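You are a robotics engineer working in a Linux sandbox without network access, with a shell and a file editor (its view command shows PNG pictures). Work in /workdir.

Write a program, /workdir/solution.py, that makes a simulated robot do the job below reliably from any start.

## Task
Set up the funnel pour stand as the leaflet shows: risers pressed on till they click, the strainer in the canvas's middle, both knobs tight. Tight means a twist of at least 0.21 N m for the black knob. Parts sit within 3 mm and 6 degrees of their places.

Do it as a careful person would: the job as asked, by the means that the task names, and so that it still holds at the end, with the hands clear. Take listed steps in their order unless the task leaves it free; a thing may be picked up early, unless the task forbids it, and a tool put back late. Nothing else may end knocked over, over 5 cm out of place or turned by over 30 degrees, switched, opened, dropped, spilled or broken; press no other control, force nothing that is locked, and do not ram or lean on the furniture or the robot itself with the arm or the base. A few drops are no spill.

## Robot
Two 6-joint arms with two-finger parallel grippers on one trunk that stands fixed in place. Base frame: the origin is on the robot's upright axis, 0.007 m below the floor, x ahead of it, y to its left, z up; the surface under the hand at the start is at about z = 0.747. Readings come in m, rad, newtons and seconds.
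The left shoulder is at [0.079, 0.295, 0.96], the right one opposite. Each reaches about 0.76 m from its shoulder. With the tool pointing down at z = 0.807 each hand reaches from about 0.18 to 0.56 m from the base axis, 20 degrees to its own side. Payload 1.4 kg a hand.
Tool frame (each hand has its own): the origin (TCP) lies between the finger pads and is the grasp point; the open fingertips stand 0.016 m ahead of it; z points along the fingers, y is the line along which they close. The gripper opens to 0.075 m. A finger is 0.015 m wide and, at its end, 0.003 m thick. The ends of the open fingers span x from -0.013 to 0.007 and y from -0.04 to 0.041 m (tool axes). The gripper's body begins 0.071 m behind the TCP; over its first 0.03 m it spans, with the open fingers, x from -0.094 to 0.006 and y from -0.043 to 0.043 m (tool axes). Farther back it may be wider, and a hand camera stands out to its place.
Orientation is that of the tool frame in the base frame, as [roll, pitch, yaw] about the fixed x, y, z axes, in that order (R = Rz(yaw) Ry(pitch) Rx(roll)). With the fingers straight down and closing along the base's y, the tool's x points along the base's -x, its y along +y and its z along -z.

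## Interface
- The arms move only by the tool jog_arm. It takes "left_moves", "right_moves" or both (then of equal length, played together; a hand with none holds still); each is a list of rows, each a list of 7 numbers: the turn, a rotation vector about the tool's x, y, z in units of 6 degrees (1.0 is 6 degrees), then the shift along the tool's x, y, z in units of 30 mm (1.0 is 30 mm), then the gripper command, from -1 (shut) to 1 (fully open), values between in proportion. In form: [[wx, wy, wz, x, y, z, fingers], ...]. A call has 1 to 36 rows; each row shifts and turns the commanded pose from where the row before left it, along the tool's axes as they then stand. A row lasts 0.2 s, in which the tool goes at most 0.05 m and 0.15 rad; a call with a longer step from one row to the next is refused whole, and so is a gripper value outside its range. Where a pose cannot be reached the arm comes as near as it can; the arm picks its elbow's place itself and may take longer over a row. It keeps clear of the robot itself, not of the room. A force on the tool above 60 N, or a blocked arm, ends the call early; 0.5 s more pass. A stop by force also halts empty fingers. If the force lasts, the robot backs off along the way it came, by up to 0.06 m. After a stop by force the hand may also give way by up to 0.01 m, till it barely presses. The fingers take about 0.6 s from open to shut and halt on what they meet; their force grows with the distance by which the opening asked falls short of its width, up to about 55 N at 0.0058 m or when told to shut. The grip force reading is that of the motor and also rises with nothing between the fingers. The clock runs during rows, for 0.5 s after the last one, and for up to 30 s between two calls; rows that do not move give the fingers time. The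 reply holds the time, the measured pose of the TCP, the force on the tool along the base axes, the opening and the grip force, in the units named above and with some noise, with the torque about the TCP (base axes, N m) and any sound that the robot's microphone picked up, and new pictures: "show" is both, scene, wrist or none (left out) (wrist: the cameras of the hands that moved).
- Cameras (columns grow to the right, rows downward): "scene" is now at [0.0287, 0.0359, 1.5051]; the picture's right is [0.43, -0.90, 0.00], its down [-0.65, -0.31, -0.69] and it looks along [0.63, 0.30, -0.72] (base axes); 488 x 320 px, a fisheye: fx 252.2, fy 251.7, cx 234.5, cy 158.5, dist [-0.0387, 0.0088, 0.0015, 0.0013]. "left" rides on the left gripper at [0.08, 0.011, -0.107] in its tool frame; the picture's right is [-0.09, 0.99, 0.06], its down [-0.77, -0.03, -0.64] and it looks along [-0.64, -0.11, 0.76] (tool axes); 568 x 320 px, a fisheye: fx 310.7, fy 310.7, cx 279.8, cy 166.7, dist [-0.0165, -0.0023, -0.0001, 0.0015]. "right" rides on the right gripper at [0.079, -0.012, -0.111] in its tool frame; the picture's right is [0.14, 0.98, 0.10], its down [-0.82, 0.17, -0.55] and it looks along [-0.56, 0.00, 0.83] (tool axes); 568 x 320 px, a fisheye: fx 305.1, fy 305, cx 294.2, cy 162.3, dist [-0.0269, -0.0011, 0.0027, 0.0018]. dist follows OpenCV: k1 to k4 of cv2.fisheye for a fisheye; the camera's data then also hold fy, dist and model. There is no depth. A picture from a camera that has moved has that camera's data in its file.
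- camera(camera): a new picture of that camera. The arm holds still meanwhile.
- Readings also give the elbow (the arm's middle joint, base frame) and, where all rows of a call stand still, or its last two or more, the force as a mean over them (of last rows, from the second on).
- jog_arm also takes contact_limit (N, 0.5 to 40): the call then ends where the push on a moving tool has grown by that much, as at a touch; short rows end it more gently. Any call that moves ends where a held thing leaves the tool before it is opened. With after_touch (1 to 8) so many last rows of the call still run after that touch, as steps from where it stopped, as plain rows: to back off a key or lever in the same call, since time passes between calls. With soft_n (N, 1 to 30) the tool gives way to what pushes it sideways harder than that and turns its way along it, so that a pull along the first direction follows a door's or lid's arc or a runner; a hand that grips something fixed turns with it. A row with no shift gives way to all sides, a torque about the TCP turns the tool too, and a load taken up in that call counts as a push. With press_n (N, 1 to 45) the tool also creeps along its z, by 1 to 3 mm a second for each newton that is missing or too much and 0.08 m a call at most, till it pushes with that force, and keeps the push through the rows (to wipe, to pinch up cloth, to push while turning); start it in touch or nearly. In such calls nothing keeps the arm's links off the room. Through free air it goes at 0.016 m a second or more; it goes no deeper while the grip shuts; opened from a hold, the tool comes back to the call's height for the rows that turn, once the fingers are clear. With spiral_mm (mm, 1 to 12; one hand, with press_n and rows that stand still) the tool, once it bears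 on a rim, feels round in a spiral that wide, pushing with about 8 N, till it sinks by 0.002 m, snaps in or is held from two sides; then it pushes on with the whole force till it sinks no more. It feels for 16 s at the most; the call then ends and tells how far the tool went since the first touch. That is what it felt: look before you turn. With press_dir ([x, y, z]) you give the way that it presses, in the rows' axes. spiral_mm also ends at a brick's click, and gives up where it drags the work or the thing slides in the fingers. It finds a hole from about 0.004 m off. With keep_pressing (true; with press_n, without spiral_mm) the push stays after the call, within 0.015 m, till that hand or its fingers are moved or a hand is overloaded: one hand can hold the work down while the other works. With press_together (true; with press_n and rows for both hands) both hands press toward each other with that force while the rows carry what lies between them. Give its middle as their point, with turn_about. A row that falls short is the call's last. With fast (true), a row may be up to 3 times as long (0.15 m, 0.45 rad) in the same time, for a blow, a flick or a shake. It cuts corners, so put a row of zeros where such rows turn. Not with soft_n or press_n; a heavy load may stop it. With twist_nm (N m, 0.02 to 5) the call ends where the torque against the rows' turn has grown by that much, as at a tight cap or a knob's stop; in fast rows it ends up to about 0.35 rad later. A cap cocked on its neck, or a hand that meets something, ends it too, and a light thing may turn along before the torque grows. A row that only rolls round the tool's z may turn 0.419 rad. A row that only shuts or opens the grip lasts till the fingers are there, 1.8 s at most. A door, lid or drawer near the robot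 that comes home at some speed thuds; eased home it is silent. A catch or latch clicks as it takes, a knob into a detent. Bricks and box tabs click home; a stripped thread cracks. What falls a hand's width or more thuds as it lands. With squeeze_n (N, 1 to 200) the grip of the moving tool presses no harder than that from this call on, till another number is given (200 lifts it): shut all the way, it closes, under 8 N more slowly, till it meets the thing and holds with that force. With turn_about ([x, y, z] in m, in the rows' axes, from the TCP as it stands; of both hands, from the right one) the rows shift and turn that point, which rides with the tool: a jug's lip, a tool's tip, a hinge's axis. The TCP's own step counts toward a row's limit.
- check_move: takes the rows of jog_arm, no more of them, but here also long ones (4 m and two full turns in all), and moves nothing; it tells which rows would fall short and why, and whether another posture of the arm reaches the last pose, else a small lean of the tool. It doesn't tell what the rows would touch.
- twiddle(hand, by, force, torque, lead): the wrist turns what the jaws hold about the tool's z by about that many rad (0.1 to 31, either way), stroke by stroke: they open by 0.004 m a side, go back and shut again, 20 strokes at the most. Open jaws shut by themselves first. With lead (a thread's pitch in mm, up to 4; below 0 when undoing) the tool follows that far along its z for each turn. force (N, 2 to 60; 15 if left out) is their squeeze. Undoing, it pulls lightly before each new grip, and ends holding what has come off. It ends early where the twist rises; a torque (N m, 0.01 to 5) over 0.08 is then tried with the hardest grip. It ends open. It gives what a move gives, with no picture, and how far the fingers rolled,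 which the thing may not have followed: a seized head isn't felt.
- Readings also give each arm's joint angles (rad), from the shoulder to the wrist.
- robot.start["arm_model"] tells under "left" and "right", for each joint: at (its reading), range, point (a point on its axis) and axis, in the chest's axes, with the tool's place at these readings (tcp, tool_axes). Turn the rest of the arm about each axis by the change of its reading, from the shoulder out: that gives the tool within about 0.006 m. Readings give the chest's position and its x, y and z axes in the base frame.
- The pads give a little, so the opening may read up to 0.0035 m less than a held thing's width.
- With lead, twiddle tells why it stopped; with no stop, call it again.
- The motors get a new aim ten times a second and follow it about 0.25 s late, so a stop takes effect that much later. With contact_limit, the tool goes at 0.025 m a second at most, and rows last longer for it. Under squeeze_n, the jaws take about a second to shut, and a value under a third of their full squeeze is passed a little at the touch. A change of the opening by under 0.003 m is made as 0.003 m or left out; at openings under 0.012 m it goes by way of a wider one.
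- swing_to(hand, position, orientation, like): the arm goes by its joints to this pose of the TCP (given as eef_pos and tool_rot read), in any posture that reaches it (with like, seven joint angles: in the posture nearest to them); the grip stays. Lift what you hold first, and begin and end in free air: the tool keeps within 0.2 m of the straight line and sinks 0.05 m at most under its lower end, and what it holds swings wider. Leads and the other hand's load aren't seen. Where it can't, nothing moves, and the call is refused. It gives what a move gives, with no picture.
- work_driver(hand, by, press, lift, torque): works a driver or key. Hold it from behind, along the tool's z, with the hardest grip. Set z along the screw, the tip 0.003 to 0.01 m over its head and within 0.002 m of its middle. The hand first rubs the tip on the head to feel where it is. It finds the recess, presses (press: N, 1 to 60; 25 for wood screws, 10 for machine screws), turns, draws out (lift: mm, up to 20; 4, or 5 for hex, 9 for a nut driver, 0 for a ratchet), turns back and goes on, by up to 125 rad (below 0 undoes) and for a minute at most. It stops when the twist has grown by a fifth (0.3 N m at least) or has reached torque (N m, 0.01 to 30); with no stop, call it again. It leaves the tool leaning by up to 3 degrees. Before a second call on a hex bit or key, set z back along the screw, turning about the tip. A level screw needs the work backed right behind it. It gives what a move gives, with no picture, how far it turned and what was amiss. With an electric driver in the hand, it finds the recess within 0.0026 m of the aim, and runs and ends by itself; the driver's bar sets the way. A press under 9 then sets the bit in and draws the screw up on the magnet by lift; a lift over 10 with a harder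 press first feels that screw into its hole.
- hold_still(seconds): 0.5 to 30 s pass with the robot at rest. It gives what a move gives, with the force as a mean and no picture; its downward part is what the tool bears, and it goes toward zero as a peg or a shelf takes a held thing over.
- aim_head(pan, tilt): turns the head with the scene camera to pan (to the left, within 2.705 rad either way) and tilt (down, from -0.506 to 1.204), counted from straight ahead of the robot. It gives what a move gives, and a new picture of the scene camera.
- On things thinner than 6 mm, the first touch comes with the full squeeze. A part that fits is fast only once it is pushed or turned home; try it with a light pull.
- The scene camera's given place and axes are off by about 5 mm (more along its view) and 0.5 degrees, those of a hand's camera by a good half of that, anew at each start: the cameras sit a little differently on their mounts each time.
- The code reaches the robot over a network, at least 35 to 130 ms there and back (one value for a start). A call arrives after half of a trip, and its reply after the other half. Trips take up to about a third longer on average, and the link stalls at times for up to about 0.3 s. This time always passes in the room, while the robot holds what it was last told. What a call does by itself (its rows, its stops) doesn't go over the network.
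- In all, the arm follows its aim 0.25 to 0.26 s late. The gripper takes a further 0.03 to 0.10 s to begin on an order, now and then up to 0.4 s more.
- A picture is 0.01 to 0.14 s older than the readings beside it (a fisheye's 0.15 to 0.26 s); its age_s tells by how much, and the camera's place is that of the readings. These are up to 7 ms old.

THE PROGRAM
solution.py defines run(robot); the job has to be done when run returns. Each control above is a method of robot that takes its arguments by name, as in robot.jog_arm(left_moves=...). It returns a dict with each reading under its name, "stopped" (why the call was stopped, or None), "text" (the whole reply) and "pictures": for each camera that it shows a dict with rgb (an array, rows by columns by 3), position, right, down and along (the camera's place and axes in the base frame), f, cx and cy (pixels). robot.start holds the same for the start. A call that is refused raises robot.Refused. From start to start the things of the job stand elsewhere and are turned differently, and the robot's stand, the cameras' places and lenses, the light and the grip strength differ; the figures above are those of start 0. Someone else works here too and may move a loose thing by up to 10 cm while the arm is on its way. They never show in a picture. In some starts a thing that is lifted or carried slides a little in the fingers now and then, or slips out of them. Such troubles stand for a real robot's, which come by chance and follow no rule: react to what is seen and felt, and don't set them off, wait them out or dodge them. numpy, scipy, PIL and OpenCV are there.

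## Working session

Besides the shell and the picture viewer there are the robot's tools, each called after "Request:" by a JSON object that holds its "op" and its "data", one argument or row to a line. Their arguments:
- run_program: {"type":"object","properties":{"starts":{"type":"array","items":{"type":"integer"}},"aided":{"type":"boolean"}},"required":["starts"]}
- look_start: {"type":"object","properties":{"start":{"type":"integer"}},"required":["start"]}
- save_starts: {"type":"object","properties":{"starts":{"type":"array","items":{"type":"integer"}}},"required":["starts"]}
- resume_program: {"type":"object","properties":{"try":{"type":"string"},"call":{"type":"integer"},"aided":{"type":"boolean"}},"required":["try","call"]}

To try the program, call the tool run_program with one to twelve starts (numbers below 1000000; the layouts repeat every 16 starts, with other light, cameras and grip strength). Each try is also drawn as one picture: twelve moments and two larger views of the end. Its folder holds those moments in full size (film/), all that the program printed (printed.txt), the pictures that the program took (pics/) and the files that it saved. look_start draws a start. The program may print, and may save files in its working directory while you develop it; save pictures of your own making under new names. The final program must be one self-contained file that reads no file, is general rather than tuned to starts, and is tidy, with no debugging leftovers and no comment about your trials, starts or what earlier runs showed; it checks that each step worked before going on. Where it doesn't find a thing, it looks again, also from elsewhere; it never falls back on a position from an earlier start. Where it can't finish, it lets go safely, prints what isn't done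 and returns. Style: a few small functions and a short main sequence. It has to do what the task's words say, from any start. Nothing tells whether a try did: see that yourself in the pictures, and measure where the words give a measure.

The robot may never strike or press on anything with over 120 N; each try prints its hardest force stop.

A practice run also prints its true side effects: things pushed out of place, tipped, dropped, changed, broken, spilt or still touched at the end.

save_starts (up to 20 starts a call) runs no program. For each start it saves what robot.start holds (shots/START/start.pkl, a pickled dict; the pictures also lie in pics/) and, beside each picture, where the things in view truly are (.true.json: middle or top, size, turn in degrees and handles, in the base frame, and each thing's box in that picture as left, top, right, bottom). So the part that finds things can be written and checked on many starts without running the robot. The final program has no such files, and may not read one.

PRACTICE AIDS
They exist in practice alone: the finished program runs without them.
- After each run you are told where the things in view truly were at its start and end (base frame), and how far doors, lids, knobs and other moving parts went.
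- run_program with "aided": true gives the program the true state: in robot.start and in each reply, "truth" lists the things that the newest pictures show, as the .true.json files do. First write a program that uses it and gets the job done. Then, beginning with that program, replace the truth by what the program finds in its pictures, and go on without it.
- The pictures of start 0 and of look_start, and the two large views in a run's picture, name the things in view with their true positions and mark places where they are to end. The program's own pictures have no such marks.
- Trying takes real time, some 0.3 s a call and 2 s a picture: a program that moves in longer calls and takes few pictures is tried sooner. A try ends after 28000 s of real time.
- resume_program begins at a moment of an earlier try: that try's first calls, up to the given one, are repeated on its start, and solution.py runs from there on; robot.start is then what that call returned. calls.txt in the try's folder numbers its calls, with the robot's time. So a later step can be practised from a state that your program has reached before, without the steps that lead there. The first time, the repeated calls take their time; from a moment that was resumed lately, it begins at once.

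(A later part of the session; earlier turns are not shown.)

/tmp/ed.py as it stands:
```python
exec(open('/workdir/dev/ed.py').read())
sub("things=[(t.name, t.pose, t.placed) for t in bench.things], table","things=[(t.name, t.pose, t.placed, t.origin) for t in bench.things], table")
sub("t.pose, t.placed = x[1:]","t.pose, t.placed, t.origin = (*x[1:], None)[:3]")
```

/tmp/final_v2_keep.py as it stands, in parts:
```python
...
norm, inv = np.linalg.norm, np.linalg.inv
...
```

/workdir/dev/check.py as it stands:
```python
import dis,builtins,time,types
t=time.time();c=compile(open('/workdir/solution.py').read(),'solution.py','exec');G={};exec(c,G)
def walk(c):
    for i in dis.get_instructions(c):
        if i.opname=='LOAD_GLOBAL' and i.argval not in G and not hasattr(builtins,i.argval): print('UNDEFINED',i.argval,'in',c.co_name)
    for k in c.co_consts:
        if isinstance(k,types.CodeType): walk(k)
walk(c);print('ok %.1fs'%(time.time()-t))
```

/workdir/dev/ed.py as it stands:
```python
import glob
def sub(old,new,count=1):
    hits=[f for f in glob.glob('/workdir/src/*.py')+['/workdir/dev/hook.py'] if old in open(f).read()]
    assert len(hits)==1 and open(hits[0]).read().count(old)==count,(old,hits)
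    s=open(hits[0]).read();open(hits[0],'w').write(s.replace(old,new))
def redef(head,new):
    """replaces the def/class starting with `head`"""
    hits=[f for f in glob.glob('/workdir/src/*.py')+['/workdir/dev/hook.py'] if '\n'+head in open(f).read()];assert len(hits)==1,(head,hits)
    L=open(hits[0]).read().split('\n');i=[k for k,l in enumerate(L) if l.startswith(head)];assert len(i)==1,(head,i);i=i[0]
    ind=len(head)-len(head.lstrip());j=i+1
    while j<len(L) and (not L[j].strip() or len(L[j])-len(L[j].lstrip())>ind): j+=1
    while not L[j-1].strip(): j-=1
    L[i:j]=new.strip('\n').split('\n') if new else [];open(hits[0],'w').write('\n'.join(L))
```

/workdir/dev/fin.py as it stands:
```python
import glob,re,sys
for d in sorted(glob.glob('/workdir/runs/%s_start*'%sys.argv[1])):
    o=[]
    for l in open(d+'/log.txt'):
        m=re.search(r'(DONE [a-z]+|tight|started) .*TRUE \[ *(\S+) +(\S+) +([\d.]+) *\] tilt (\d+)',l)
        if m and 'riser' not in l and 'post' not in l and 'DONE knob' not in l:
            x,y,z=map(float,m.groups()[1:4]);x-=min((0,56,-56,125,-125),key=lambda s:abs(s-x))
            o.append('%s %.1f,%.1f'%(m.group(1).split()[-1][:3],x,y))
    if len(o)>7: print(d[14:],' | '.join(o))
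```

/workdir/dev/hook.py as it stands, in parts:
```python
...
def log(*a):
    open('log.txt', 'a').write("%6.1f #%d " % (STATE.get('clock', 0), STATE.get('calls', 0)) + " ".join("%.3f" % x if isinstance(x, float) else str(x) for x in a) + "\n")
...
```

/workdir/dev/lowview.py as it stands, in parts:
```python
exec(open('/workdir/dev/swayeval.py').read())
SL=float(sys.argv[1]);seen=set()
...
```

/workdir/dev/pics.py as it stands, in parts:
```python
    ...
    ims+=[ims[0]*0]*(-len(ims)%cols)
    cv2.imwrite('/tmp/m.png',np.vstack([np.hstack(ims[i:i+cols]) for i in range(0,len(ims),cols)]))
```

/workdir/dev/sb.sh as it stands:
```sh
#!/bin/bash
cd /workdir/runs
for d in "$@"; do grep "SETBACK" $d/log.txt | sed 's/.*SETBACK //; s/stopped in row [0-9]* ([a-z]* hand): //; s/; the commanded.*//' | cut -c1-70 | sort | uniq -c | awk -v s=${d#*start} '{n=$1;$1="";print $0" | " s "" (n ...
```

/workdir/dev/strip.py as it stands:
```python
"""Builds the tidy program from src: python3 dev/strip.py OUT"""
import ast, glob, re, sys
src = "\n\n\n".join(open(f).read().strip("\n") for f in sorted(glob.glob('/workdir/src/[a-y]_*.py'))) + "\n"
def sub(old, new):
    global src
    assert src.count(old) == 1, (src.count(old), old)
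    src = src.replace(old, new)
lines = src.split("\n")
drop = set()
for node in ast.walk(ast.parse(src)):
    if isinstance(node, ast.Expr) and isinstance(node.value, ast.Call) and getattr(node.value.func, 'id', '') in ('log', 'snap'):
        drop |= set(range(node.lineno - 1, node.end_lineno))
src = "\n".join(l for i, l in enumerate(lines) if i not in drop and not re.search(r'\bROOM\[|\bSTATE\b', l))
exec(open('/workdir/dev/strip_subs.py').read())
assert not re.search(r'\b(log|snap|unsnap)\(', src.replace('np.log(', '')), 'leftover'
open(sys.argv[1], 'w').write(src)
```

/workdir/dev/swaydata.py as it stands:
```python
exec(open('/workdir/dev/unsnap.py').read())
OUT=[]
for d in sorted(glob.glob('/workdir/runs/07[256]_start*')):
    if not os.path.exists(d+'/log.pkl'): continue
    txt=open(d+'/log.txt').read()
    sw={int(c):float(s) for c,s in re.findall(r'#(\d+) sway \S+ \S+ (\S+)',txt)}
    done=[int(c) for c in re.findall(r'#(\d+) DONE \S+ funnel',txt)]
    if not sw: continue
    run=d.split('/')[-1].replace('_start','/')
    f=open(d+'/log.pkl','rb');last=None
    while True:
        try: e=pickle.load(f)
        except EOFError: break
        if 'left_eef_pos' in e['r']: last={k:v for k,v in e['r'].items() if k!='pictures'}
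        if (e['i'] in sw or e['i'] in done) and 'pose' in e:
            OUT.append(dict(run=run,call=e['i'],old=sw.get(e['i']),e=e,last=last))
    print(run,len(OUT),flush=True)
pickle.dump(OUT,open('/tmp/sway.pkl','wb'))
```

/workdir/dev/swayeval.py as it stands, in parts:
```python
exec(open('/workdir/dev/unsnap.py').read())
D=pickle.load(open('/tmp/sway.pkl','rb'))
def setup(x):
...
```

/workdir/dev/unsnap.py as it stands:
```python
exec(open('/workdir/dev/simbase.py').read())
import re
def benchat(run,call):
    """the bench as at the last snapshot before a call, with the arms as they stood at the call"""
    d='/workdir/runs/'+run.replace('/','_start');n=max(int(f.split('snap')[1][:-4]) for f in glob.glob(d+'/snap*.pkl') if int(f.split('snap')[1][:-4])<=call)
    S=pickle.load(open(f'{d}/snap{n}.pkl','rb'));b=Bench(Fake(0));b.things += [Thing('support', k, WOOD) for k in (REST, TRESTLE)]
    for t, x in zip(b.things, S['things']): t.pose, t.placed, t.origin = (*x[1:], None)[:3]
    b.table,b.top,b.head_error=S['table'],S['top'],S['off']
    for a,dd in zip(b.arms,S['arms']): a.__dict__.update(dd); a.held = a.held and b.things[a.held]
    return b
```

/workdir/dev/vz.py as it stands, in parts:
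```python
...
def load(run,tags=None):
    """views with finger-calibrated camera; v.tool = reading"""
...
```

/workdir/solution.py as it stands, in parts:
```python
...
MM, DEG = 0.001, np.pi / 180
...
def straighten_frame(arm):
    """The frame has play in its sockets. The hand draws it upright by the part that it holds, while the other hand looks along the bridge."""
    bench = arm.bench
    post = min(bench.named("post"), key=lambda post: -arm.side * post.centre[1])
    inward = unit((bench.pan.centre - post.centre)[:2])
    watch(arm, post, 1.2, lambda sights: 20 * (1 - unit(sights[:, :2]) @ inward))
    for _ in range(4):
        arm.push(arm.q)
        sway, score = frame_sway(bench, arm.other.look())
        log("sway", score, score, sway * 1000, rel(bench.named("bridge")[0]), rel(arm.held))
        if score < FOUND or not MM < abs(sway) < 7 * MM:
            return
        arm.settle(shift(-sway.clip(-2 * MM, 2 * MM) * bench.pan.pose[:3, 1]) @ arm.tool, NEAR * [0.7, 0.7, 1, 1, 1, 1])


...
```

Request:
{"op": "run_program", "data": {
  "starts": [208,211,212,213,214,217,218,221],
  "aided": true
}}

```text
start 208: the program ran to its end; ended at 2967 s after 1608 calls; force stops 0; side effects: none; picture: runs/083_start208/film.png
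truly, at the start (base frame, m): drip pan middle [0.502, 0.194, 0.764], turned -89.0 degrees; primed canvas middle [0.49, 0.463, 0.792], turned 92.0 degrees; pink strainer middle [0.385, -0.297, 0.759], turned 6.0 degrees; square post middle [0.297, 0.467, 0.757], turned 98.0 degrees; square post middle [0.368, 0.439, 0.757], turned 109.0 degrees; oak bridge middle [0.304, 0.207, 0.766], turned 100.0 degrees; purple funnel middle [0.641, -0.045, 0.78], turned 94.0 degrees; white funnel middle [0.32, -0.197, 0.78], turned -167.0 degrees; teal funnel middle [0.494, -0.073, 0.761], turned 157.0 degrees; yellow riser middle [0.426, -0.023, 0.762], turned 141.0 degrees; yellow riser middle [0.395, -0.203, 0.762], turned 76.0 degrees; yellow riser middle [0.287, -0.062, 0.762], turned -94.0 degrees; yellow riser middle [0.487, -0.209, 0.762], turned -49.0 degrees; black knob middle [0.3, 0.02, 0.755], turned -145.0 degrees; black knob middle [0.346, -0.016, 0.755], turned 168.0 degrees; wooden trestle middle [0.304, 0.207, 0.754], turned -90.0 degrees
truly, at the end (base frame, m): drip pan middle [0.501, 0.193, 0.764], turned -90.0 degrees; primed canvas middle [0.5, 0.193, 0.793], turned 0.0 degrees; pink strainer middle [0.501, 0.193, 0.814], turned -22.0 degrees; square post middle [0.5, 0.318, 0.825], turned 88.0 degrees; square post middle [0.502, 0.069, 0.825], turned -92.0 degrees; oak bridge middle [0.502, 0.194, 0.885], turned -89.0 degrees; purple funnel middle [0.502, 0.25, 0.895], turned 129.0 degrees; white funnel middle [0.502, 0.195, 0.895], turned 13.0 degrees; teal funnel middle [0.502, 0.138, 0.895], turned 31.0 degrees; black knob middle [0.5, 0.318, 0.898], turned 55.0 degrees; black knob middle [0.502, 0.069, 0.898], turned -79.0 degrees; wooden rest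 middle [0.476, 0.437, 0.772], turned -91.0 degrees; wooden trestle middle [0.304, 0.207, 0.754], turned -90.0 degrees
The stand is set up.

start 211: the program ran to its end; ended at 3089 s after 1697 calls; force stops 0; side effects: none; picture: runs/083_start211/film.png
truly, at the start (base frame, m): drip pan middle [0.42, 0.065, 0.758], turned -91.0 degrees; primed canvas middle [0.39, 0.366, 0.786], turned 74.0 degrees; pink strainer middle [0.333, -0.188, 0.753], turned 27.0 degrees; square post middle [0.276, 0.373, 0.751], turned 85.0 degrees; square post middle [0.326, 0.339, 0.751], turned 93.0 degrees; oak bridge middle [0.27, 0.049, 0.76], turned 90.0 degrees; purple funnel middle [0.353, -0.327, 0.774], turned 63.0 degrees; white funnel middle [0.379, -0.228, 0.755], turned 120.0 degrees; teal funnel middle [0.287, -0.41, 0.774], turned -154.0 degrees; yellow riser middle [0.264, -0.163, 0.756], turned 139.0 degrees; yellow riser middle [0.547, -0.182, 0.756], turned -159.0 degrees; yellow riser middle [0.264, -0.326, 0.756], turned -143.0 degrees; yellow riser middle [0.439, -0.393, 0.756], turned -80.0 degrees; black knob middle [0.238, -0.245, 0.749], turned 111.0 degrees; black knob middle [0.6, -0.343, 0.749], turned 137.0 degrees; wooden trestle middle [0.27, 0.049, 0.748], turned -90.0 degrees
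truly, at the end (base frame, m): drip pan middle [0.42, 0.065, 0.758], turned -91.0 degrees; primed canvas middle [0.421, 0.064, 0.787], turned -1.0 degrees; pink strainer middle [0.421, 0.064, 0.808], turned -160.0 degrees; square post middle [0.423, 0.19, 0.819], turned -93.0 degrees; square post middle [0.418, -0.06, 0.819], turned 87.0 degrees; oak bridge middle [0.421, 0.064, 0.879], turned 89.0 degrees; purple funnel middle [0.421, 0.12, 0.889], turned -161.0 degrees; white funnel middle [0.42, 0.065, 0.889], turned 61.0 degrees; teal funnel middle [0.42, 0.009, 0.889], turned -129.0 degrees; yellow riser middle [0.379, 0.108, 0.768], turned -77.0 degrees; yellow riser middle [0.463, 0.106, 0.768], turned -42.0 degrees; black knob middle [0.423, 0.19, 0.892], turned -148.0 degrees; black knob middle [0.419, -0.06, 0.892], turned -13.0 degrees; wooden rest middle [0.398, 0.364, 0.766], turned -105.0 degrees; white box lid flap middle [0.344, 0.86, 0.742], turned to 0.0 degrees (shut 90.0, open 0.0)
truly, parts that move: white box lid flap turns from 90 (shut) to 0 (open) degrees: 0 at the start, 0 to 0 on the way, 0 at the end
The stand is set up.

start 212: the program ran to its end; ended at 3347 s after 1857 calls; force stops 0; side effects: none; picture: runs/083_start212/film.png
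truly, at the start (base frame, m): drip pan middle [0.543, -0.017, 0.75], turned 83.0 degrees; primed canvas middle [0.704, 0.252, 0.778], turned -161.0 degrees; pink strainer middle [0.307, -0.466, 0.746], turned -124.0 degrees; square post middle [0.363, 0.271, 0.743], turned 63.0 degrees; square post middle [0.486, 0.334, 0.743], turned 70.0 degrees; oak bridge middle [0.376, -0.089, 0.752], turned -78.0 degrees; purple funnel middle [0.624, -0.238, 0.766], turned -16.0 degrees; white funnel middle [0.467, -0.29, 0.766], turned 77.0 degrees; teal funnel middle [0.694, -0.446, 0.766], turned -32.0 degrees; yellow riser middle [0.34, -0.362, 0.748], turned -14.0 degrees; yellow riser middle [0.375, -0.471, 0.748], turned 127.0 degrees; yellow riser middle [0.649, -0.344, 0.748], turned -115.0 degrees; yellow riser middle [0.363, -0.271, 0.748], turned -116.0 degrees; black knob middle [0.457, -0.21, 0.741], turned 65.0 degrees; black knob middle [0.42, -0.352, 0.741], turned 145.0 degrees; funnel stand middle [0.559, -0.322, 0.751], turned -93.0 degrees
truly, at the end (base frame, m): drip pan middle [0.544, -0.017, 0.75], turned 83.0 degrees; primed canvas middle [0.544, -0.016, 0.78], turned 172.0 degrees; pink strainer middle [0.544, -0.015, 0.801], turned 76.0 degrees; square post middle [0.528, -0.141, 0.812], turned 81.0 degrees; square post middle [0.56, 0.106, 0.812], turned -8.0 degrees; oak bridge middle [0.544, -0.017, 0.871], turned 83.0 degrees; purple funnel middle [0.537, -0.073, 0.881], turned -123.0 degrees; white funnel middle [0.545, -0.017, 0.881], turned 25.0 degrees; teal funnel middle [0.552, 0.039, 0.881], turned 30.0 degrees; black knob middle [0.529, -0.141, 0.884], turned -93.0 degrees; black knob middle [0.56, 0.106, 0.884], turned 122.0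 degrees
The stand is set up.

start 213: the program ran to its end; ended at 2919 s after 1668 calls; force stops 0; side effects: none; picture: runs/083_start213/film.png
truly, at the start (base frame, m): drip pan middle [0.45, 0.048, 0.752], turned -83.0 degrees; primed canvas middle [0.511, 0.386, 0.78], turned 164.0 degrees; pink strainer middle [0.346, -0.363, 0.748], turned -39.0 degrees; square post middle [0.224, 0.36, 0.745], turned 76.0 degrees; square post middle [0.348, 0.323, 0.745], turned 47.0 degrees; oak bridge middle [0.276, 0.05, 0.754], turned 94.0 degrees; purple funnel middle [0.252, -0.397, 0.768], turned -138.0 degrees; white funnel middle [0.224, -0.216, 0.768], turned 18.0 degrees; teal funnel middle [0.581, -0.231, 0.768], turned 170.0 degrees; yellow riser middle [0.332, -0.298, 0.75], turned 49.0 degrees; yellow riser middle [0.204, -0.013, 0.75], turned 64.0 degrees; yellow riser middle [0.203, -0.306, 0.75], turned -150.0 degrees; yellow riser middle [0.331, -0.167, 0.75], turned 153.0 degrees; black knob middle [0.257, -0.141, 0.743], turned -47.0 degrees; black knob middle [0.193, -0.105, 0.743], turned 54.0 degrees; wooden trestle middle [0.273, 0.068, 0.742], turned -91.0 degrees
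truly, at the end (base frame, m): drip pan middle [0.501, 0.046, 0.752], turned -83.0 degrees; primed canvas middle [0.502, 0.047, 0.782], turned 97.0 degrees; pink strainer middle [0.501, 0.047, 0.803], turned 95.0 degrees; square post middle [0.486, 0.17, 0.814], turned -84.0 degrees; square post middle [0.516, -0.078, 0.814], turned 94.0 degrees; oak bridge middle [0.502, 0.046, 0.873], turned 97.0 degrees; purple funnel middle [0.495, 0.101, 0.883], turned 101.0 degrees; white funnel middle [0.502, 0.045, 0.883], turned 106.0 degrees; teal funnel middle [0.508, -0.009, 0.883], turned -162.0 degrees; yellow riser middle [0.537, 0.093, 0.763], turned 162.0 degrees; yellow riser middle [0.454, 0.083, 0.763], turned -105.0 degrees; black knob middle [0.516, -0.078, 0.886], turned 48.0 degrees; black knob middle [0.486, 0.17, 0.886], turned 175.0 degrees; wooden rest middle [0.498, 0.363, 0.76], turned -104.0 degrees; white box lid flap middle [0.334, 0.86, 0.736], turned to 0.0 degrees (shut 90.0, open 0.0)
truly, parts that move: white box lid flap turns from 90 (shut) to 0 (open) degrees: 0 at the start, 0 to 0 on the way, 0 at the end
The stand is set up.

start 214: the program ran to its end; ended at 2881 s after 1590 calls; force stops 0; side effects: none; picture: runs/083_start214/film.png
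truly, at the start (base frame, m): drip pan middle [0.497, 0.251, 0.755], turned -73.0 degrees; primed canvas middle [0.429, 0.474, 0.783], turned 162.0 degrees; pink strainer middle [0.337, 0.159, 0.751], turned 151.0 degrees; square post middle [0.255, 0.431, 0.748], turned 124.0 degrees; square post middle [0.327, 0.46, 0.748], turned 106.0 degrees; oak bridge middle [0.242, 0.217, 0.757], turned 96.0 degrees; purple funnel middle [0.432, -0.133, 0.771], turned 145.0 degrees; white funnel middle [0.303, -0.143, 0.771], turned 90.0 degrees; teal funnel middle [0.319, 0.26, 0.771], turned -114.0 degrees; yellow riser middle [0.499, -0.251, 0.753], turned -39.0 degrees; yellow riser middle [0.269, 0.014, 0.753], turned -21.0 degrees; yellow riser middle [0.345, -0.058, 0.753], turned 179.0 degrees; yellow riser middle [0.645, -0.116, 0.753], turned 125.0 degrees; black knob middle [0.346, -0.214, 0.746], turned 57.0 degrees; black knob middle [0.627, -0.218, 0.746], turned 22.0 degrees; wooden trestle middle [0.23, 0.219, 0.745], turned -82.0 degrees
truly, at the end (base frame, m): drip pan middle [0.496, 0.255, 0.755], turned -73.0 degrees; primed canvas middle [0.497, 0.254, 0.785], turned 107.0 degrees; pink strainer middle [0.498, 0.255, 0.806], turned -44.0 degrees; square post middle [0.459, 0.374, 0.817], turned -74.0 degrees; square post middle [0.533, 0.135, 0.817], turned 15.0 degrees; oak bridge middle [0.498, 0.254, 0.876], turned 107.0 degrees; purple funnel middle [0.481, 0.309, 0.886], turned 131.0 degrees; white funnel middle [0.499, 0.254, 0.886], turned 141.0 degrees; teal funnel middle [0.515, 0.201, 0.886], turned -39.0 degrees; black knob middle [0.534, 0.136, 0.889], turned -94.0 degrees; black knob middle [0.46, 0.374, 0.889], turned -61.0 degrees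; wooden rest middle [0.418, 0.479, 0.763], turned -89.0 degrees; wooden trestle middle [0.23, 0.219, 0.745], turned -82.0 degrees
The stand is set up.

start 217: the program ran to its end; ended at 3534 s after 1887 calls; force stops 0; side effects: none; picture: runs/083_start217/film.png
truly, at the start (base frame, m): drip pan middle [0.556, 0.032, 0.762], turned -74.0 degrees; primed canvas middle [0.593, 0.34, 0.79], turned -156.0 degrees; pink strainer middle [0.401, -0.441, 0.758], turned -81.0 degrees; square post middle [0.463, 0.3, 0.755], turned 87.0 degrees; square post middle [0.395, 0.299, 0.755], turned 106.0 degrees; oak bridge middle [0.347, 0.065, 0.764], turned 103.0 degrees; purple funnel middle [0.358, -0.301, 0.778], turned -23.0 degrees; white funnel middle [0.509, -0.437, 0.778], turned 74.0 degrees; teal funnel middle [0.362, -0.221, 0.778], turned -125.0 degrees; yellow riser middle [0.35, -0.408, 0.76], turned -69.0 degrees; yellow riser middle [0.675, -0.198, 0.76], turned -55.0 degrees; yellow riser middle [0.512, -0.226, 0.76], turned -175.0 degrees; yellow riser middle [0.434, -0.305, 0.76], turned -136.0 degrees; black knob middle [0.682, -0.4, 0.753], turned 32.0 degrees; black knob middle [0.392, -0.132, 0.753], turned -111.0 degrees; wooden trestle middle [0.368, 0.067, 0.752], turned -65.0 degrees
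truly, at the end (base frame, m): drip pan middle [0.556, 0.032, 0.762], turned -74.0 degrees; primed canvas middle [0.557, 0.032, 0.792], turned -164.0 degrees; pink strainer middle [0.557, 0.033, 0.813], turned -95.0 degrees; square post middle [0.522, 0.152, 0.824], turned -77.0 degrees; square post middle [0.589, -0.088, 0.824], turned 13.0 degrees; oak bridge middle [0.556, 0.033, 0.883], turned 106.0 degrees; purple funnel middle [0.542, 0.087, 0.893], turned 166.0 degrees; white funnel middle [0.556, 0.034, 0.893], turned 70.0 degrees; teal funnel middle [0.572, -0.022, 0.893], turned -8.0 degrees; black knob middle [0.522, 0.152, 0.896], turned 131.0 degrees; black knob middle [0.589, -0.088, 0.896], turned 29.0 degrees; white box lid flap middle [0.359, 0.829, 0.746], turned to 0.0 degrees (shut 90.0, open 0.0)
truly, parts that move: white box lid flap turns from 90 (shut) to 0 (open) degrees: 0 at the start, 0 to 0 on the way, 0 at the end
The stand is set up.

start 218: the program ran to its end; ended at 4006 s after 2185 calls; force stops 0; side effects: none; picture: runs/083_start218/film.png
truly, at the start (base frame, m): drip pan middle [0.562, 0.045, 0.763], turned -77.0 degrees; primed canvas middle [0.524, 0.308, 0.791], turned 154.0 degrees; pink strainer middle [0.361, -0.388, 0.759], turned 162.0 degrees; square post middle [0.293, 0.295, 0.756], turned 88.0 degrees; square post middle [0.372, 0.342, 0.756], turned 78.0 degrees; oak bridge middle [0.34, 0.035, 0.765], turned 102.0 degrees; purple funnel middle [0.467, -0.296, 0.779], turned 180.0 degrees; white funnel middle [0.479, -0.376, 0.779], turned -49.0 degrees; teal funnel middle [0.704, -0.355, 0.779], turned 154.0 degrees; yellow riser middle [0.67, -0.213, 0.761], turned 55.0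 degrees; yellow riser middle [0.351, -0.223, 0.761], turned -176.0 degrees; yellow riser middle [0.458, -0.206, 0.761], turned -100.0 degrees; yellow riser middle [0.412, -0.24, 0.761], turned 44.0 degrees; black knob middle [0.533, -0.382, 0.754], turned -92.0 degrees; black knob middle [0.775, -0.248, 0.754], turned 174.0 degrees; wooden trestle middle [0.328, 0.023, 0.753], turned -93.0 degrees
truly, at the end (base frame, m): drip pan middle [0.566, 0.046, 0.763], turned -76.0 degrees; primed canvas middle [0.567, 0.047, 0.793], turned 104.0 degrees; pink strainer middle [0.567, 0.048, 0.814], turned 119.0 degrees; square post middle [0.535, 0.168, 0.825], turned -78.0 degrees; square post middle [0.598, -0.075, 0.825], turned 12.0 degrees; oak bridge middle [0.567, 0.046, 0.884], turned 104.0 degrees; purple funnel middle [0.553, 0.1, 0.894], turned -41.0 degrees; white funnel middle [0.566, 0.047, 0.894], turned 88.0 degrees; teal funnel middle [0.582, -0.008, 0.894], turned -137.0 degrees; black knob middle [0.598, -0.075, 0.897], turned 19.0 degrees; black knob middle [0.535, 0.168, 0.897], turned 18.0 degrees; white box lid flap middle [0.332, 0.824, 0.747], turned to 0.0 degrees (shut 90.0, open 0.0)
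truly, parts that move: white box lid flap turns from 90 (shut) to 0 (open) degrees: 0 at the start, 0 to 0 on the way, 0 at the end; white box right lid wing turns from 90 (shut) to 0 (open) degrees: 0 at the start, 0 to 0 on the way, 0 at the end; white box lid turns from 90 (shut) to 0 (open) degrees: 0 at the start, 0 to 0 on the way, 0 at the end
The stand is set up.

start 221: the program ran to its end; ended at 2730 s after 1505 calls; force stops 0; side effects: none; picture: runs/083_start221/film.png
truly, at the start (base frame, m): drip pan middle [0.454, 0.026, 0.753], turned 90.0 degrees; primed canvas middle [0.447, 0.299, 0.781], turned 157.0 degrees; pink strainer middle [0.417, -0.364, 0.748], turned -3.0 degrees; square post middle [0.235, 0.307, 0.746], turned 90.0 degrees; square post middle [0.324, 0.354, 0.746], turned 51.0 degrees; oak bridge middle [0.282, 0.082, 0.755], turned 82.0 degrees; purple funnel middle [0.234, -0.371, 0.769], turned -70.0 degrees; white funnel middle [0.282, -0.45, 0.769], turned -6.0 degrees; teal funnel middle [0.588, -0.267, 0.769], turned 159.0 degrees; yellow riser middle [0.381, -0.259, 0.751], turned 99.0 degrees; yellow riser middle [0.231, -0.295, 0.751], turned 11.0 degrees; yellow riser middle [0.605, -0.168, 0.751], turned -114.0 degrees; yellow riser middle [0.249, -0.199, 0.751], turned 29.0 degrees; black knob middle [0.287, -0.364, 0.744], turned -8.0 degrees; black knob middle [0.296, -0.178, 0.744], turned 123.0 degrees; wooden rest middle [0.456, 0.304, 0.761], turned -106.0 degrees
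truly, at the end (base frame, m): drip pan middle [0.452, 0.026, 0.753], turned 90.0 degrees; primed canvas middle [0.452, 0.025, 0.782], turned 90.0 degrees; pink strainer middle [0.452, 0.025, 0.803], turned -125.0 degrees; square post middle [0.452, -0.099, 0.815], turned 87.0 degrees; square post middle [0.452, 0.151, 0.815], turned -92.0 degrees; oak bridge middle [0.451, 0.027, 0.874], turned 90.0 degrees; purple funnel middle [0.451, -0.029, 0.884], turned 29.0 degrees; white funnel middle [0.452, 0.028, 0.884], turned -3.0 degrees; teal funnel middle [0.451, 0.084, 0.884], turned 154.0 degrees; black knob middle [0.452, 0.151, 0.887], turned -87.0 degrees; black knob middle [0.452, -0.099, 0.887], turned 157.0 degrees; white box lid flap middle [0.369, 0.835, 0.737], turned to 0.0 degrees (shut 90.0, open 0.0)
truly, parts that move: white box lid flap turns from 90 (shut) to 0 (open) degrees: 0 at the start, 0 to 0 on the way, 0 at the end
The stand is set up.
```

```bash
cd /workdir; python3 dev/fin.py 083; sed -e 's/07\[256\]/083/' -e 's#/tmp/sway.pkl#/tmp/sway83.pkl#' dev/swaydata.py > /tmp/sd.py && python3 /tmp/sd.py >/dev/null && cat > /tmp/t.py <<'E'
exec(open('/workdir/dev/swayeval.py').read().replace('sway.pkl','sway83.pkl'))
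cur=None;line='';E=[];ims=[]
for x in D:
    s=setup(x)
    if s is None: continue
    b,v,true=s
    if x['run']!=cur:
        print(line);line=x['run']+' ';cur=x['run'];n=0
    if x['old'] is None: line+='=> %.1f | '%true[1];n+=1
    else:
        line+='%.1f(%.1f) '%(true[1],x['old']);E.append(x['old']-true[1])
        if n==2:
            n=3;im=v.rgb[::-1,::-1,::-1].astype(np.uint8).copy();cv2.putText(im,'%s %d'%(cur,x['call']),(3,14),0,.5,(0,255,0),1);ims.append(im)
print(line);print(np.mean(E),np.std(E),np.abs(E).max())
ims+=[ims[0]*0]*(-len(ims)%3)
cv2.imwrite('/tmp/m.png',np.vstack([np.hstack(ims[i:i+3]) for i in range(0,len(ims),3)]))
E
python3 /tmp/t.py; bash dev/sb.sh runs/083_start* 2>&1 | cut -c1-260 | tail -30; grep -h sway runs/083_start214/log.txt | cut -c1-170
```

```text
083_start208 can 0.0,-1.0 | str -1.0,0.0 | bri 1.0,0.0 | sta 1.0,-2.0 | tig 0.0,-1.0 | tig -1.0,1.0 | pur -1.0,1.0 | whi -2.0,3.0 | tea -1.0,1.0
083_start211 can 1.0,1.0 | str 2.0,1.0 | bri -1.0,1.0 | sta -1.0,0.8 | tig 0.0,0.2 | tig -1.1,1.8 | pur 0.9,3.0 | whi 0.0,-2.0 | tea 0.0,1.0
083_start212 can 1.0,0.1 | str 2.0,0.3 | bri -1.1,0.9 | sta -2.3,2.0 | tig -0.1,1.8 | tig -1.3,2.1 | pur -0.6,1.1 | whi 0.1,-1.0 | tea 0.6,-1.1
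083_start213 can -0.9,1.1 | str -1.0,0.1 | bri -0.0,0.0 | sta -1.2,-1.1 | tig -1.0,-0.6 | tig -0.1,-0.2 | pur 0.7,0.7 | whi 1.0,-0.1 | tea -0.6,0.2
083_start214 can 1.2,0.7 | str 0.6,1.9 | bri -0.0,0.0 | sta -0.1,1.5 | tig -0.3,0.7 | tig -0.4,0.6 | pur 0.3,2.4 | whi 1.8,2.6 | tea 1.2,2.4
083_start217 can -0.0,0.0 | str 0.3,1.0 | bri -0.3,-1.0 | sta -1.5,-1.1 | tig -0.7,0.7 | tig -0.6,-1.4 | pur -0.7,1.7 | whi -0.0,0.0 | tea 0.3,0.5
083_start218 can -0.0,0.0 | str -1.0,0.2 | bri 1.2,0.7 | sta -0.1,0.8 | tig -0.9,-0.6 | tig 0.9,0.6 | pur 0.7,1.4 | whi 0.2,1.0 | tea 0.3,2.5
083_start221 can -1.0,-0.0 | str -1.0,-0.0 | bri -1.0,0.0 | sta 2.0,1.0 | tig 0.0,-1.0 | tig 0.0,1.0 | pur 1.0,0.0 | whi 2.0,0.0 | tea 2.0,1.0

083/208 1.0(-0.6) => 0.3 | 1.3(-0.8) => 1.3 | 1.3(1.3) 0.3(-0.1) => 0.3 | 
083/211 2.0(0.7) => 2.0 | 0.3(0.3) => -1.3 | 1.3(1.1) 1.0(0.3) => 1.0 | 
083/212 -0.4(-1.2) 0.3(-0.5) => 0.3 | -1.0(-0.8) => -1.0 | -1.4(-1.2) -0.4(0.1) => -0.4 | 
083/213 1.3(0.3) => -0.0 | 1.7(-0.0) => -0.0 | 1.0(1.4) 0.3(0.5) => 0.3 | 
083/214 2.2(0.9) => 1.2 | 2.2(1.2) 1.2(0.6) => 1.2 | 1.3(0.4) => 1.2 | 
083/217 0.2(0.4) => 0.2 | 0.8(1.1) -0.2(-0.1) => -0.2 | 0.2(0.1) => -0.2 | 
083/218 0.7(-0.2) => 0.7 | 3.1(3.2) 2.0(1.8) 0.7(0.5) => 0.7 | 1.1(0.4) => 0.7 | 
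083/221 -0.7(-1.1) 0.7(0.4) => 0.3 | 0.0(-0.9) => 0.3 | -0.7(-0.5) => 0.3 | 
-0.46977918248777945 0.6467433728289566 2.1123333333333347
grep: runs/083_start208/log.txt: No such file or directory
grep: runs/083_start211/log.txt: No such file or directory
grep: runs/083_start212/log.txt: No such file or directory
grep: runs/083_start213/log.txt: No such file or directory
grep: runs/083_start214/log.txt: No such file or directory
grep: runs/083_start217/log.txt: No such file or directory
grep: runs/083_start218/log.txt: No such file or directory
grep: runs/083_start221/log.txt: No such file or directory
2670.5 #1461 sway 0.490 0.490 0.880 TRUE [  0.9   2.9 134. ] tilt 1 yaw -180 ERR [-0.9 -2.9  0.5] TRUE [-55.4   3.4 116. ] tilt 2 yaw -156 ERR [ 1.  -1.8  1.3]
2759.1 #1516 sway 0.438 0.438 1.183 TRUE [  0.9   2.9 134. ] tilt 1 yaw -180 ERR [-0.9 -2.9  0.5] TRUE [  1.2   3.8 116. ] tilt 1 yaw -147 ERR [-0.1 -3.2  3.5]
2769.9 #1525 sway 0.475 0.475 0.594 TRUE [  1.5   1.6 133. ] tilt 0 yaw 180 ERR [-1.5 -1.6  1.5] TRUE [  0.9   2.9 116. ] tilt 2 yaw -147 ERR [-0.3 -3.5  3.5]
2855.7 #1580 sway 0.480 0.480 0.430 TRUE [  0.6   1.9 133. ] tilt 1 yaw -180 ERR [-0.6 -1.9  1.5] TRUE [ 58.4   3.  116. ] tilt 1 yaw 34 ERR [-3.5 -4.3  3.3]
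```

View /tmp/m.png

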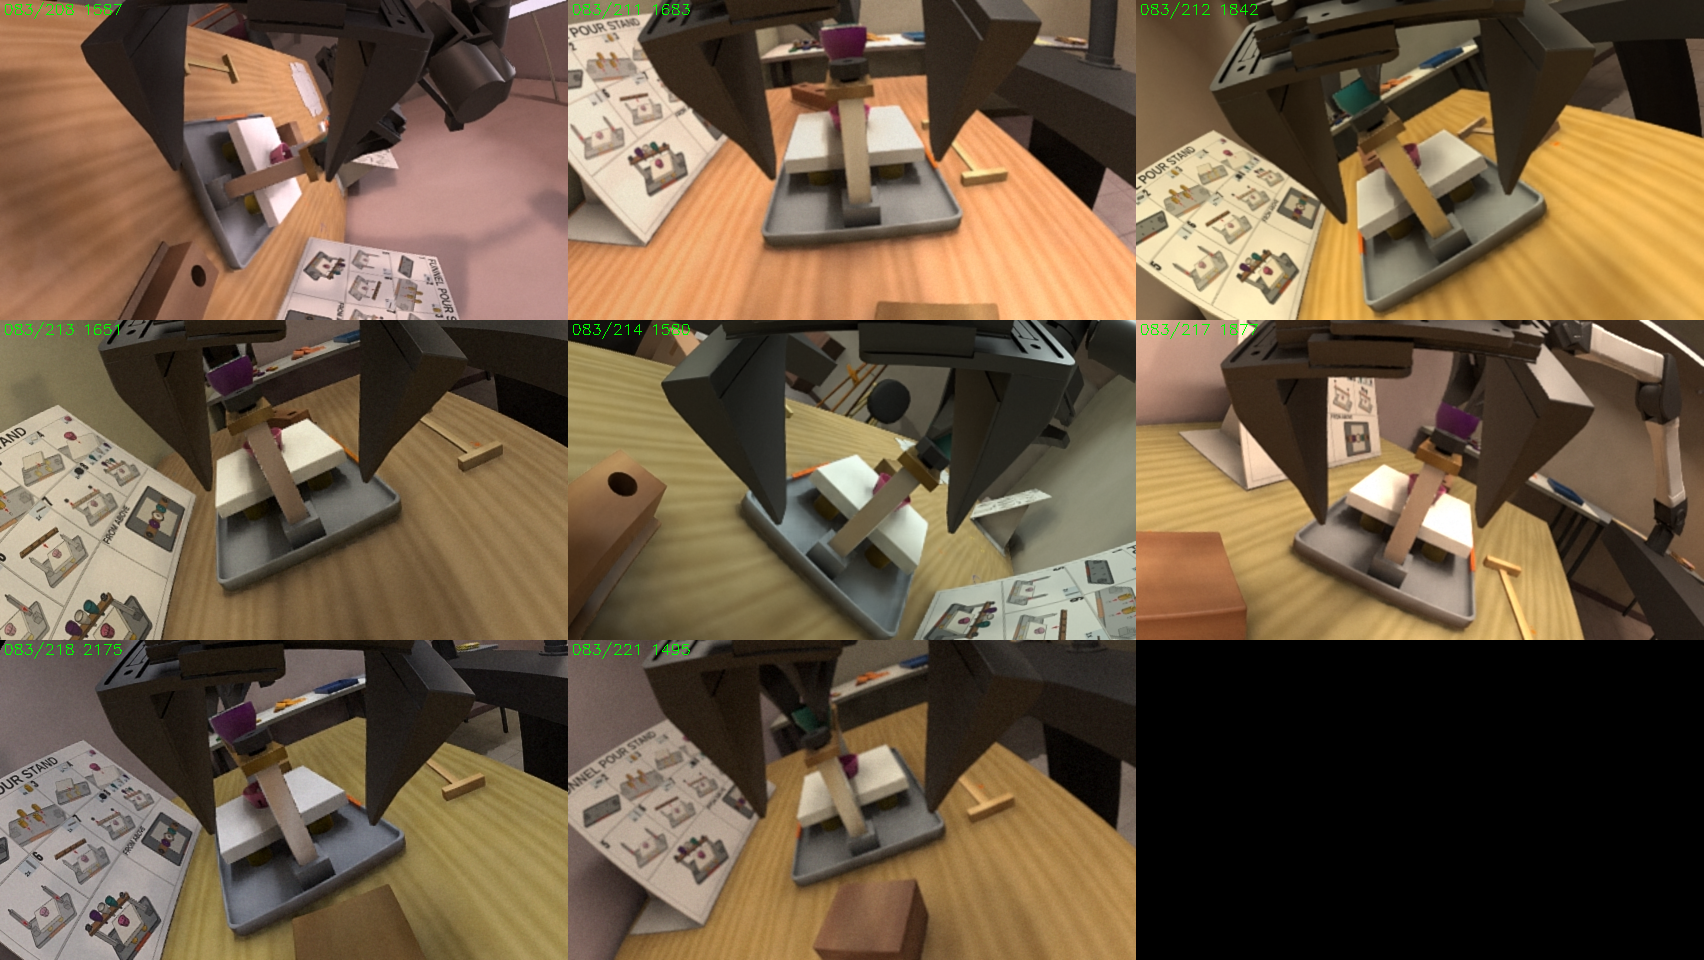

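```bash
cd /workdir && cat dev/sb.sh; (cd runs; bash ../dev/sb.sh 083_start* 2>&1 | cut -c1-240 | tail -50); cat > /tmp/p.py <<'E'
import pickle,numpy as np
f=open('/workdir/runs/083_start213/log.pkl','rb');last=None;pos=None
while True:
    try:e=pickle.load(f)
    except EOFError:break
    r=e['r']
    if 'left_eef_pos' in r: pos=(r['left_eef_pos'],r['right_eef_pos'])
    for t in r.get('truth') or []:
        if t['name']=='drip pan':
            c=np.array(t['centre'])
            if last is not None and np.linalg.norm(c-last[1])>.003: print(last,'->',e['i'],c,pos)
            last=(e['i'],c,pos)
E
python3 /tmp/p.py
```

```text
#!/bin/bash
cd /workdir/runs
for d in "$@"; do grep "SETBACK" $d/log.txt | sed 's/.*SETBACK //; s/stopped in row [0-9]* ([a-z]* hand): //; s/; the commanded.*//' | cut -c1-70 | sort | uniq -c | awk -v s=${d#*start} '{n=$1;$1="";print $0" | " s "" (n>1?"x"n:"")}'; done | sort | awk -F' \\| ' '{a[$1]=a[$1]" "$2} END{for(k in a) print k":"a[k]}' | sort
 bridge the fingers missed the bridge: 212
 post the post doesn't go in: 218
 post the post lies the other way round: 217
 riser the riser isn't where it was seen: 208 217x2
(84, array([0.45 , 0.048, 0.752]), ([0.3084, -0.1152, 0.91], [0.1634, -0.5411, 1.0005])) -> 85 [0.501 0.046 0.752] ([0.3083, -0.1664, 0.7951], [0.1634, -0.5411, 1.0005])
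```

```bash
cd /workdir && python3 - <<'E'
exec(open('/workdir/dev/ed.py').read())
sub("not MM < abs(sway) < 7 * MM","not 0.8 * MM < abs(sway) < 7 * MM")
E
python3 dev/strip.py solution.py && python3 dev/check.py; cp solution.py /tmp/final_v4.py; rm -rf /tmp/src_bak15; cp -r src /tmp/src_bak15; diff /tmp/final_v3.py solution.py; grep -n "log(\|open(\|pickle\|truth\|ROOM\b" solution.py; head -20 solution.py
```

```text
ok 1.5s
1344,1353c1344,1347
< def watch(arm):
<     """Brings the other hand's camera to where it sees the held part across the holding hand's line of sight."""
<     def penalty(sights):
<         alongside, swivel_hidden = (sights @ own) ** 4, np.maximum(0.55 - abs(sights @ arm.tool[:3, 1]), 0) ** 2
<         return 8 * alongside * (thing.kind is not CANVAS) + 25 * swivel_hidden * (thing.kind is POST)
< 
<     thing, helper, view = arm.held, arm.other, arm.other.view
<     shape, foot = thing.kind.shape, apply(thing.pose, thing.kind.foot)
<     own = unit(foot - apply(arm.tool, arm.mount[:3, 3]))
<     q, cost = helper.outlooks(thing.centre - 0.02 * Z, 0.24 + 0.5 * shape.radius, 0.7, penalty)
---
> def watch(arm, thing, slant, penalty):
>     """Brings the other hand's camera to where it sees a thing past this arm, at about that slant. penalty gives a cost for each line of sight."""
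>     helper, view, shape, foot = arm.other, arm.other.view, thing.kind.shape, apply(thing.pose, thing.kind.foot)
>     q, cost = helper.outlooks(thing.centre - 0.02 * Z, 0.24 + 0.5 * shape.radius, slant, penalty)
1363a1358,1367
> def watch_held(arm):
>     """Has the other hand watch the held part, across the holding hand's line of sight."""
>     def penalty(sights):
>         alongside, swivel_hidden = (sights @ own) ** 4, np.maximum(0.55 - abs(sights @ arm.tool[:3, 1]), 0) ** 2
>         return 8 * alongside * (arm.held.kind is not CANVAS) + 25 * swivel_hidden * (arm.held.kind is POST)
> 
>     own = unit(apply(arm.held.pose, arm.held.kind.foot) - apply(arm.tool, arm.mount[:3, 3]))
>     watch(arm, arm.held, 0.7, penalty)
> 
> 
1423c1427
<     watch(arm)
---
>     watch_held(arm)
1688a1693,1702
> def frame_sway(bench, view):
>     """By how much the frame's top stands beside the pan's middle line in a picture, and a score."""
>     parts, view.others = [thing for thing in bench.placed if thing.kind in (POST, BRIDGE, KNOB)], bench.cover(bench.pan)
>     pan, found = track(view, PAN.shape, bench.pan.pose, RESTING, 20)
>     shape, view.others = joined([(part.kind.shape, inv(bench.pan.pose) @ part.pose) for part in parts]), bench.cover(*parts)
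>     slack = (np.kron(np.eye(2), pan[:3, :3]) * [MM, 0.5 * MM, MM, 0.03, 0.01, 0.004]).T
>     pose, score = best_of(fit([view], shape, pan @ spin(X, lean), slack, pan)[:2] for lean in (-0.02, 0, 0.02))
>     return apply(inv(pan) @ pose, 0.14 * Z)[1], min(found, score)
> 
> 
1690,1691c1704,1708
<     """The frame has play in its sockets. The hand draws it upright by the part that it holds, while the other hand watches."""
<     bench, (bridge,) = arm.bench, arm.bench.named("bridge")
---
>     """The frame has play in its sockets. The hand draws it upright by the part that it holds, while the other hand looks along the bridge."""
>     bench = arm.bench
>     post = min(bench.named("post"), key=lambda post: -arm.side * post.centre[1])
>     inward = unit((bench.pan.centre - post.centre)[:2])
>     watch(arm, post, 1.2, lambda sights: 20 * (1 - unit(sights[:, :2]) @ inward))
1694,1700c1711,1712
<         view = arm.other.look()
<         view.others = bench.cover(bench.pan)
<         pan, found = track(view, PAN.shape, bench.pan.pose, RESTING, 12)
<         view.others, upright = bench.cover(bridge), pan @ inv(bench.pan.pose) @ bridge.pose
<         pose, score = track(view, BRIDGE.shape, upright, [0.004, 0.004, 0.0003, 0.001, 0.001, 0.004], 12)
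<         sway = gap(upright, pose)[:3] @ pan[:3, 1]
<         if min(found, score) < FOUND or not MM < abs(sway) < 7 * MM:
---
>         sway, score = frame_sway(bench, arm.other.look())
>         if score < FOUND or not 0.8 * MM < abs(sway) < 7 * MM:
1702c1714
<         arm.settle(shift(-sway.clip(-2 * MM, 2 * MM) * pan[:3, 1]) @ arm.tool, NEAR * [0.7, 0.7, 1, 1, 1, 1])
---
>         arm.settle(shift(-sway.clip(-2 * MM, 2 * MM) * bench.pan.pose[:3, 1]) @ arm.tool, NEAR * [0.7, 0.7, 1, 1, 1, 1])
218:    r, g, b = np.moveaxis(np.log(rgb + 12), -1, 0)
598:BERTH, HEADROOM = 0.035, 0.1  # where it can, the hand keeps so far from what tips easily, and so high over the table
762:                    (bench.obstacles(self.held), 0.05), (other, 0.09), (bench.wobbly(self.held, target), 0.07), ([], HEADROOM, bench.table)))
765:                cost = 0.02 * (up + down) + (risk + shyness * (1 - apart / 0.09) ** 3 + 0.15 * (1 - height / HEADROOM)).sum()
853:        cost = cost[best] + self.effort(shift(-0.02 * Z) @ tools[best], OPEN, None, HEADROOM - BERTH - 0.02) / 2 + strain(q[best]) / 2
1620:                      key=lambda part: cost[part].max() - 4 * np.log(part.stop - part.start))]
"""Sets up the funnel pour stand: risers, canvas, strainer, posts, bridge, knobs and funnels, in the leaflet's order.

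Things are found by fitting their outlines to the pictures. Each part is picked by sight, passed over the table where
it needs another hold, lined up with its seat under both hands' cameras, felt in and checked. STEPS and run come last."""
import itertools
from contextlib import suppress
from functools import partial

import cv2
import numpy as np
from scipy.ndimage import maximum_filter
from scipy.optimize import least_squares
from scipy.spatial import ConvexHull
from scipy.spatial.transform import Rotation

cv2.setNumThreads(1)
MM, DEG = 0.001, np.pi / 180
X, Y, Z = np.eye(3)
norm, inv = np.linalg.norm, np.linalg.inv
```

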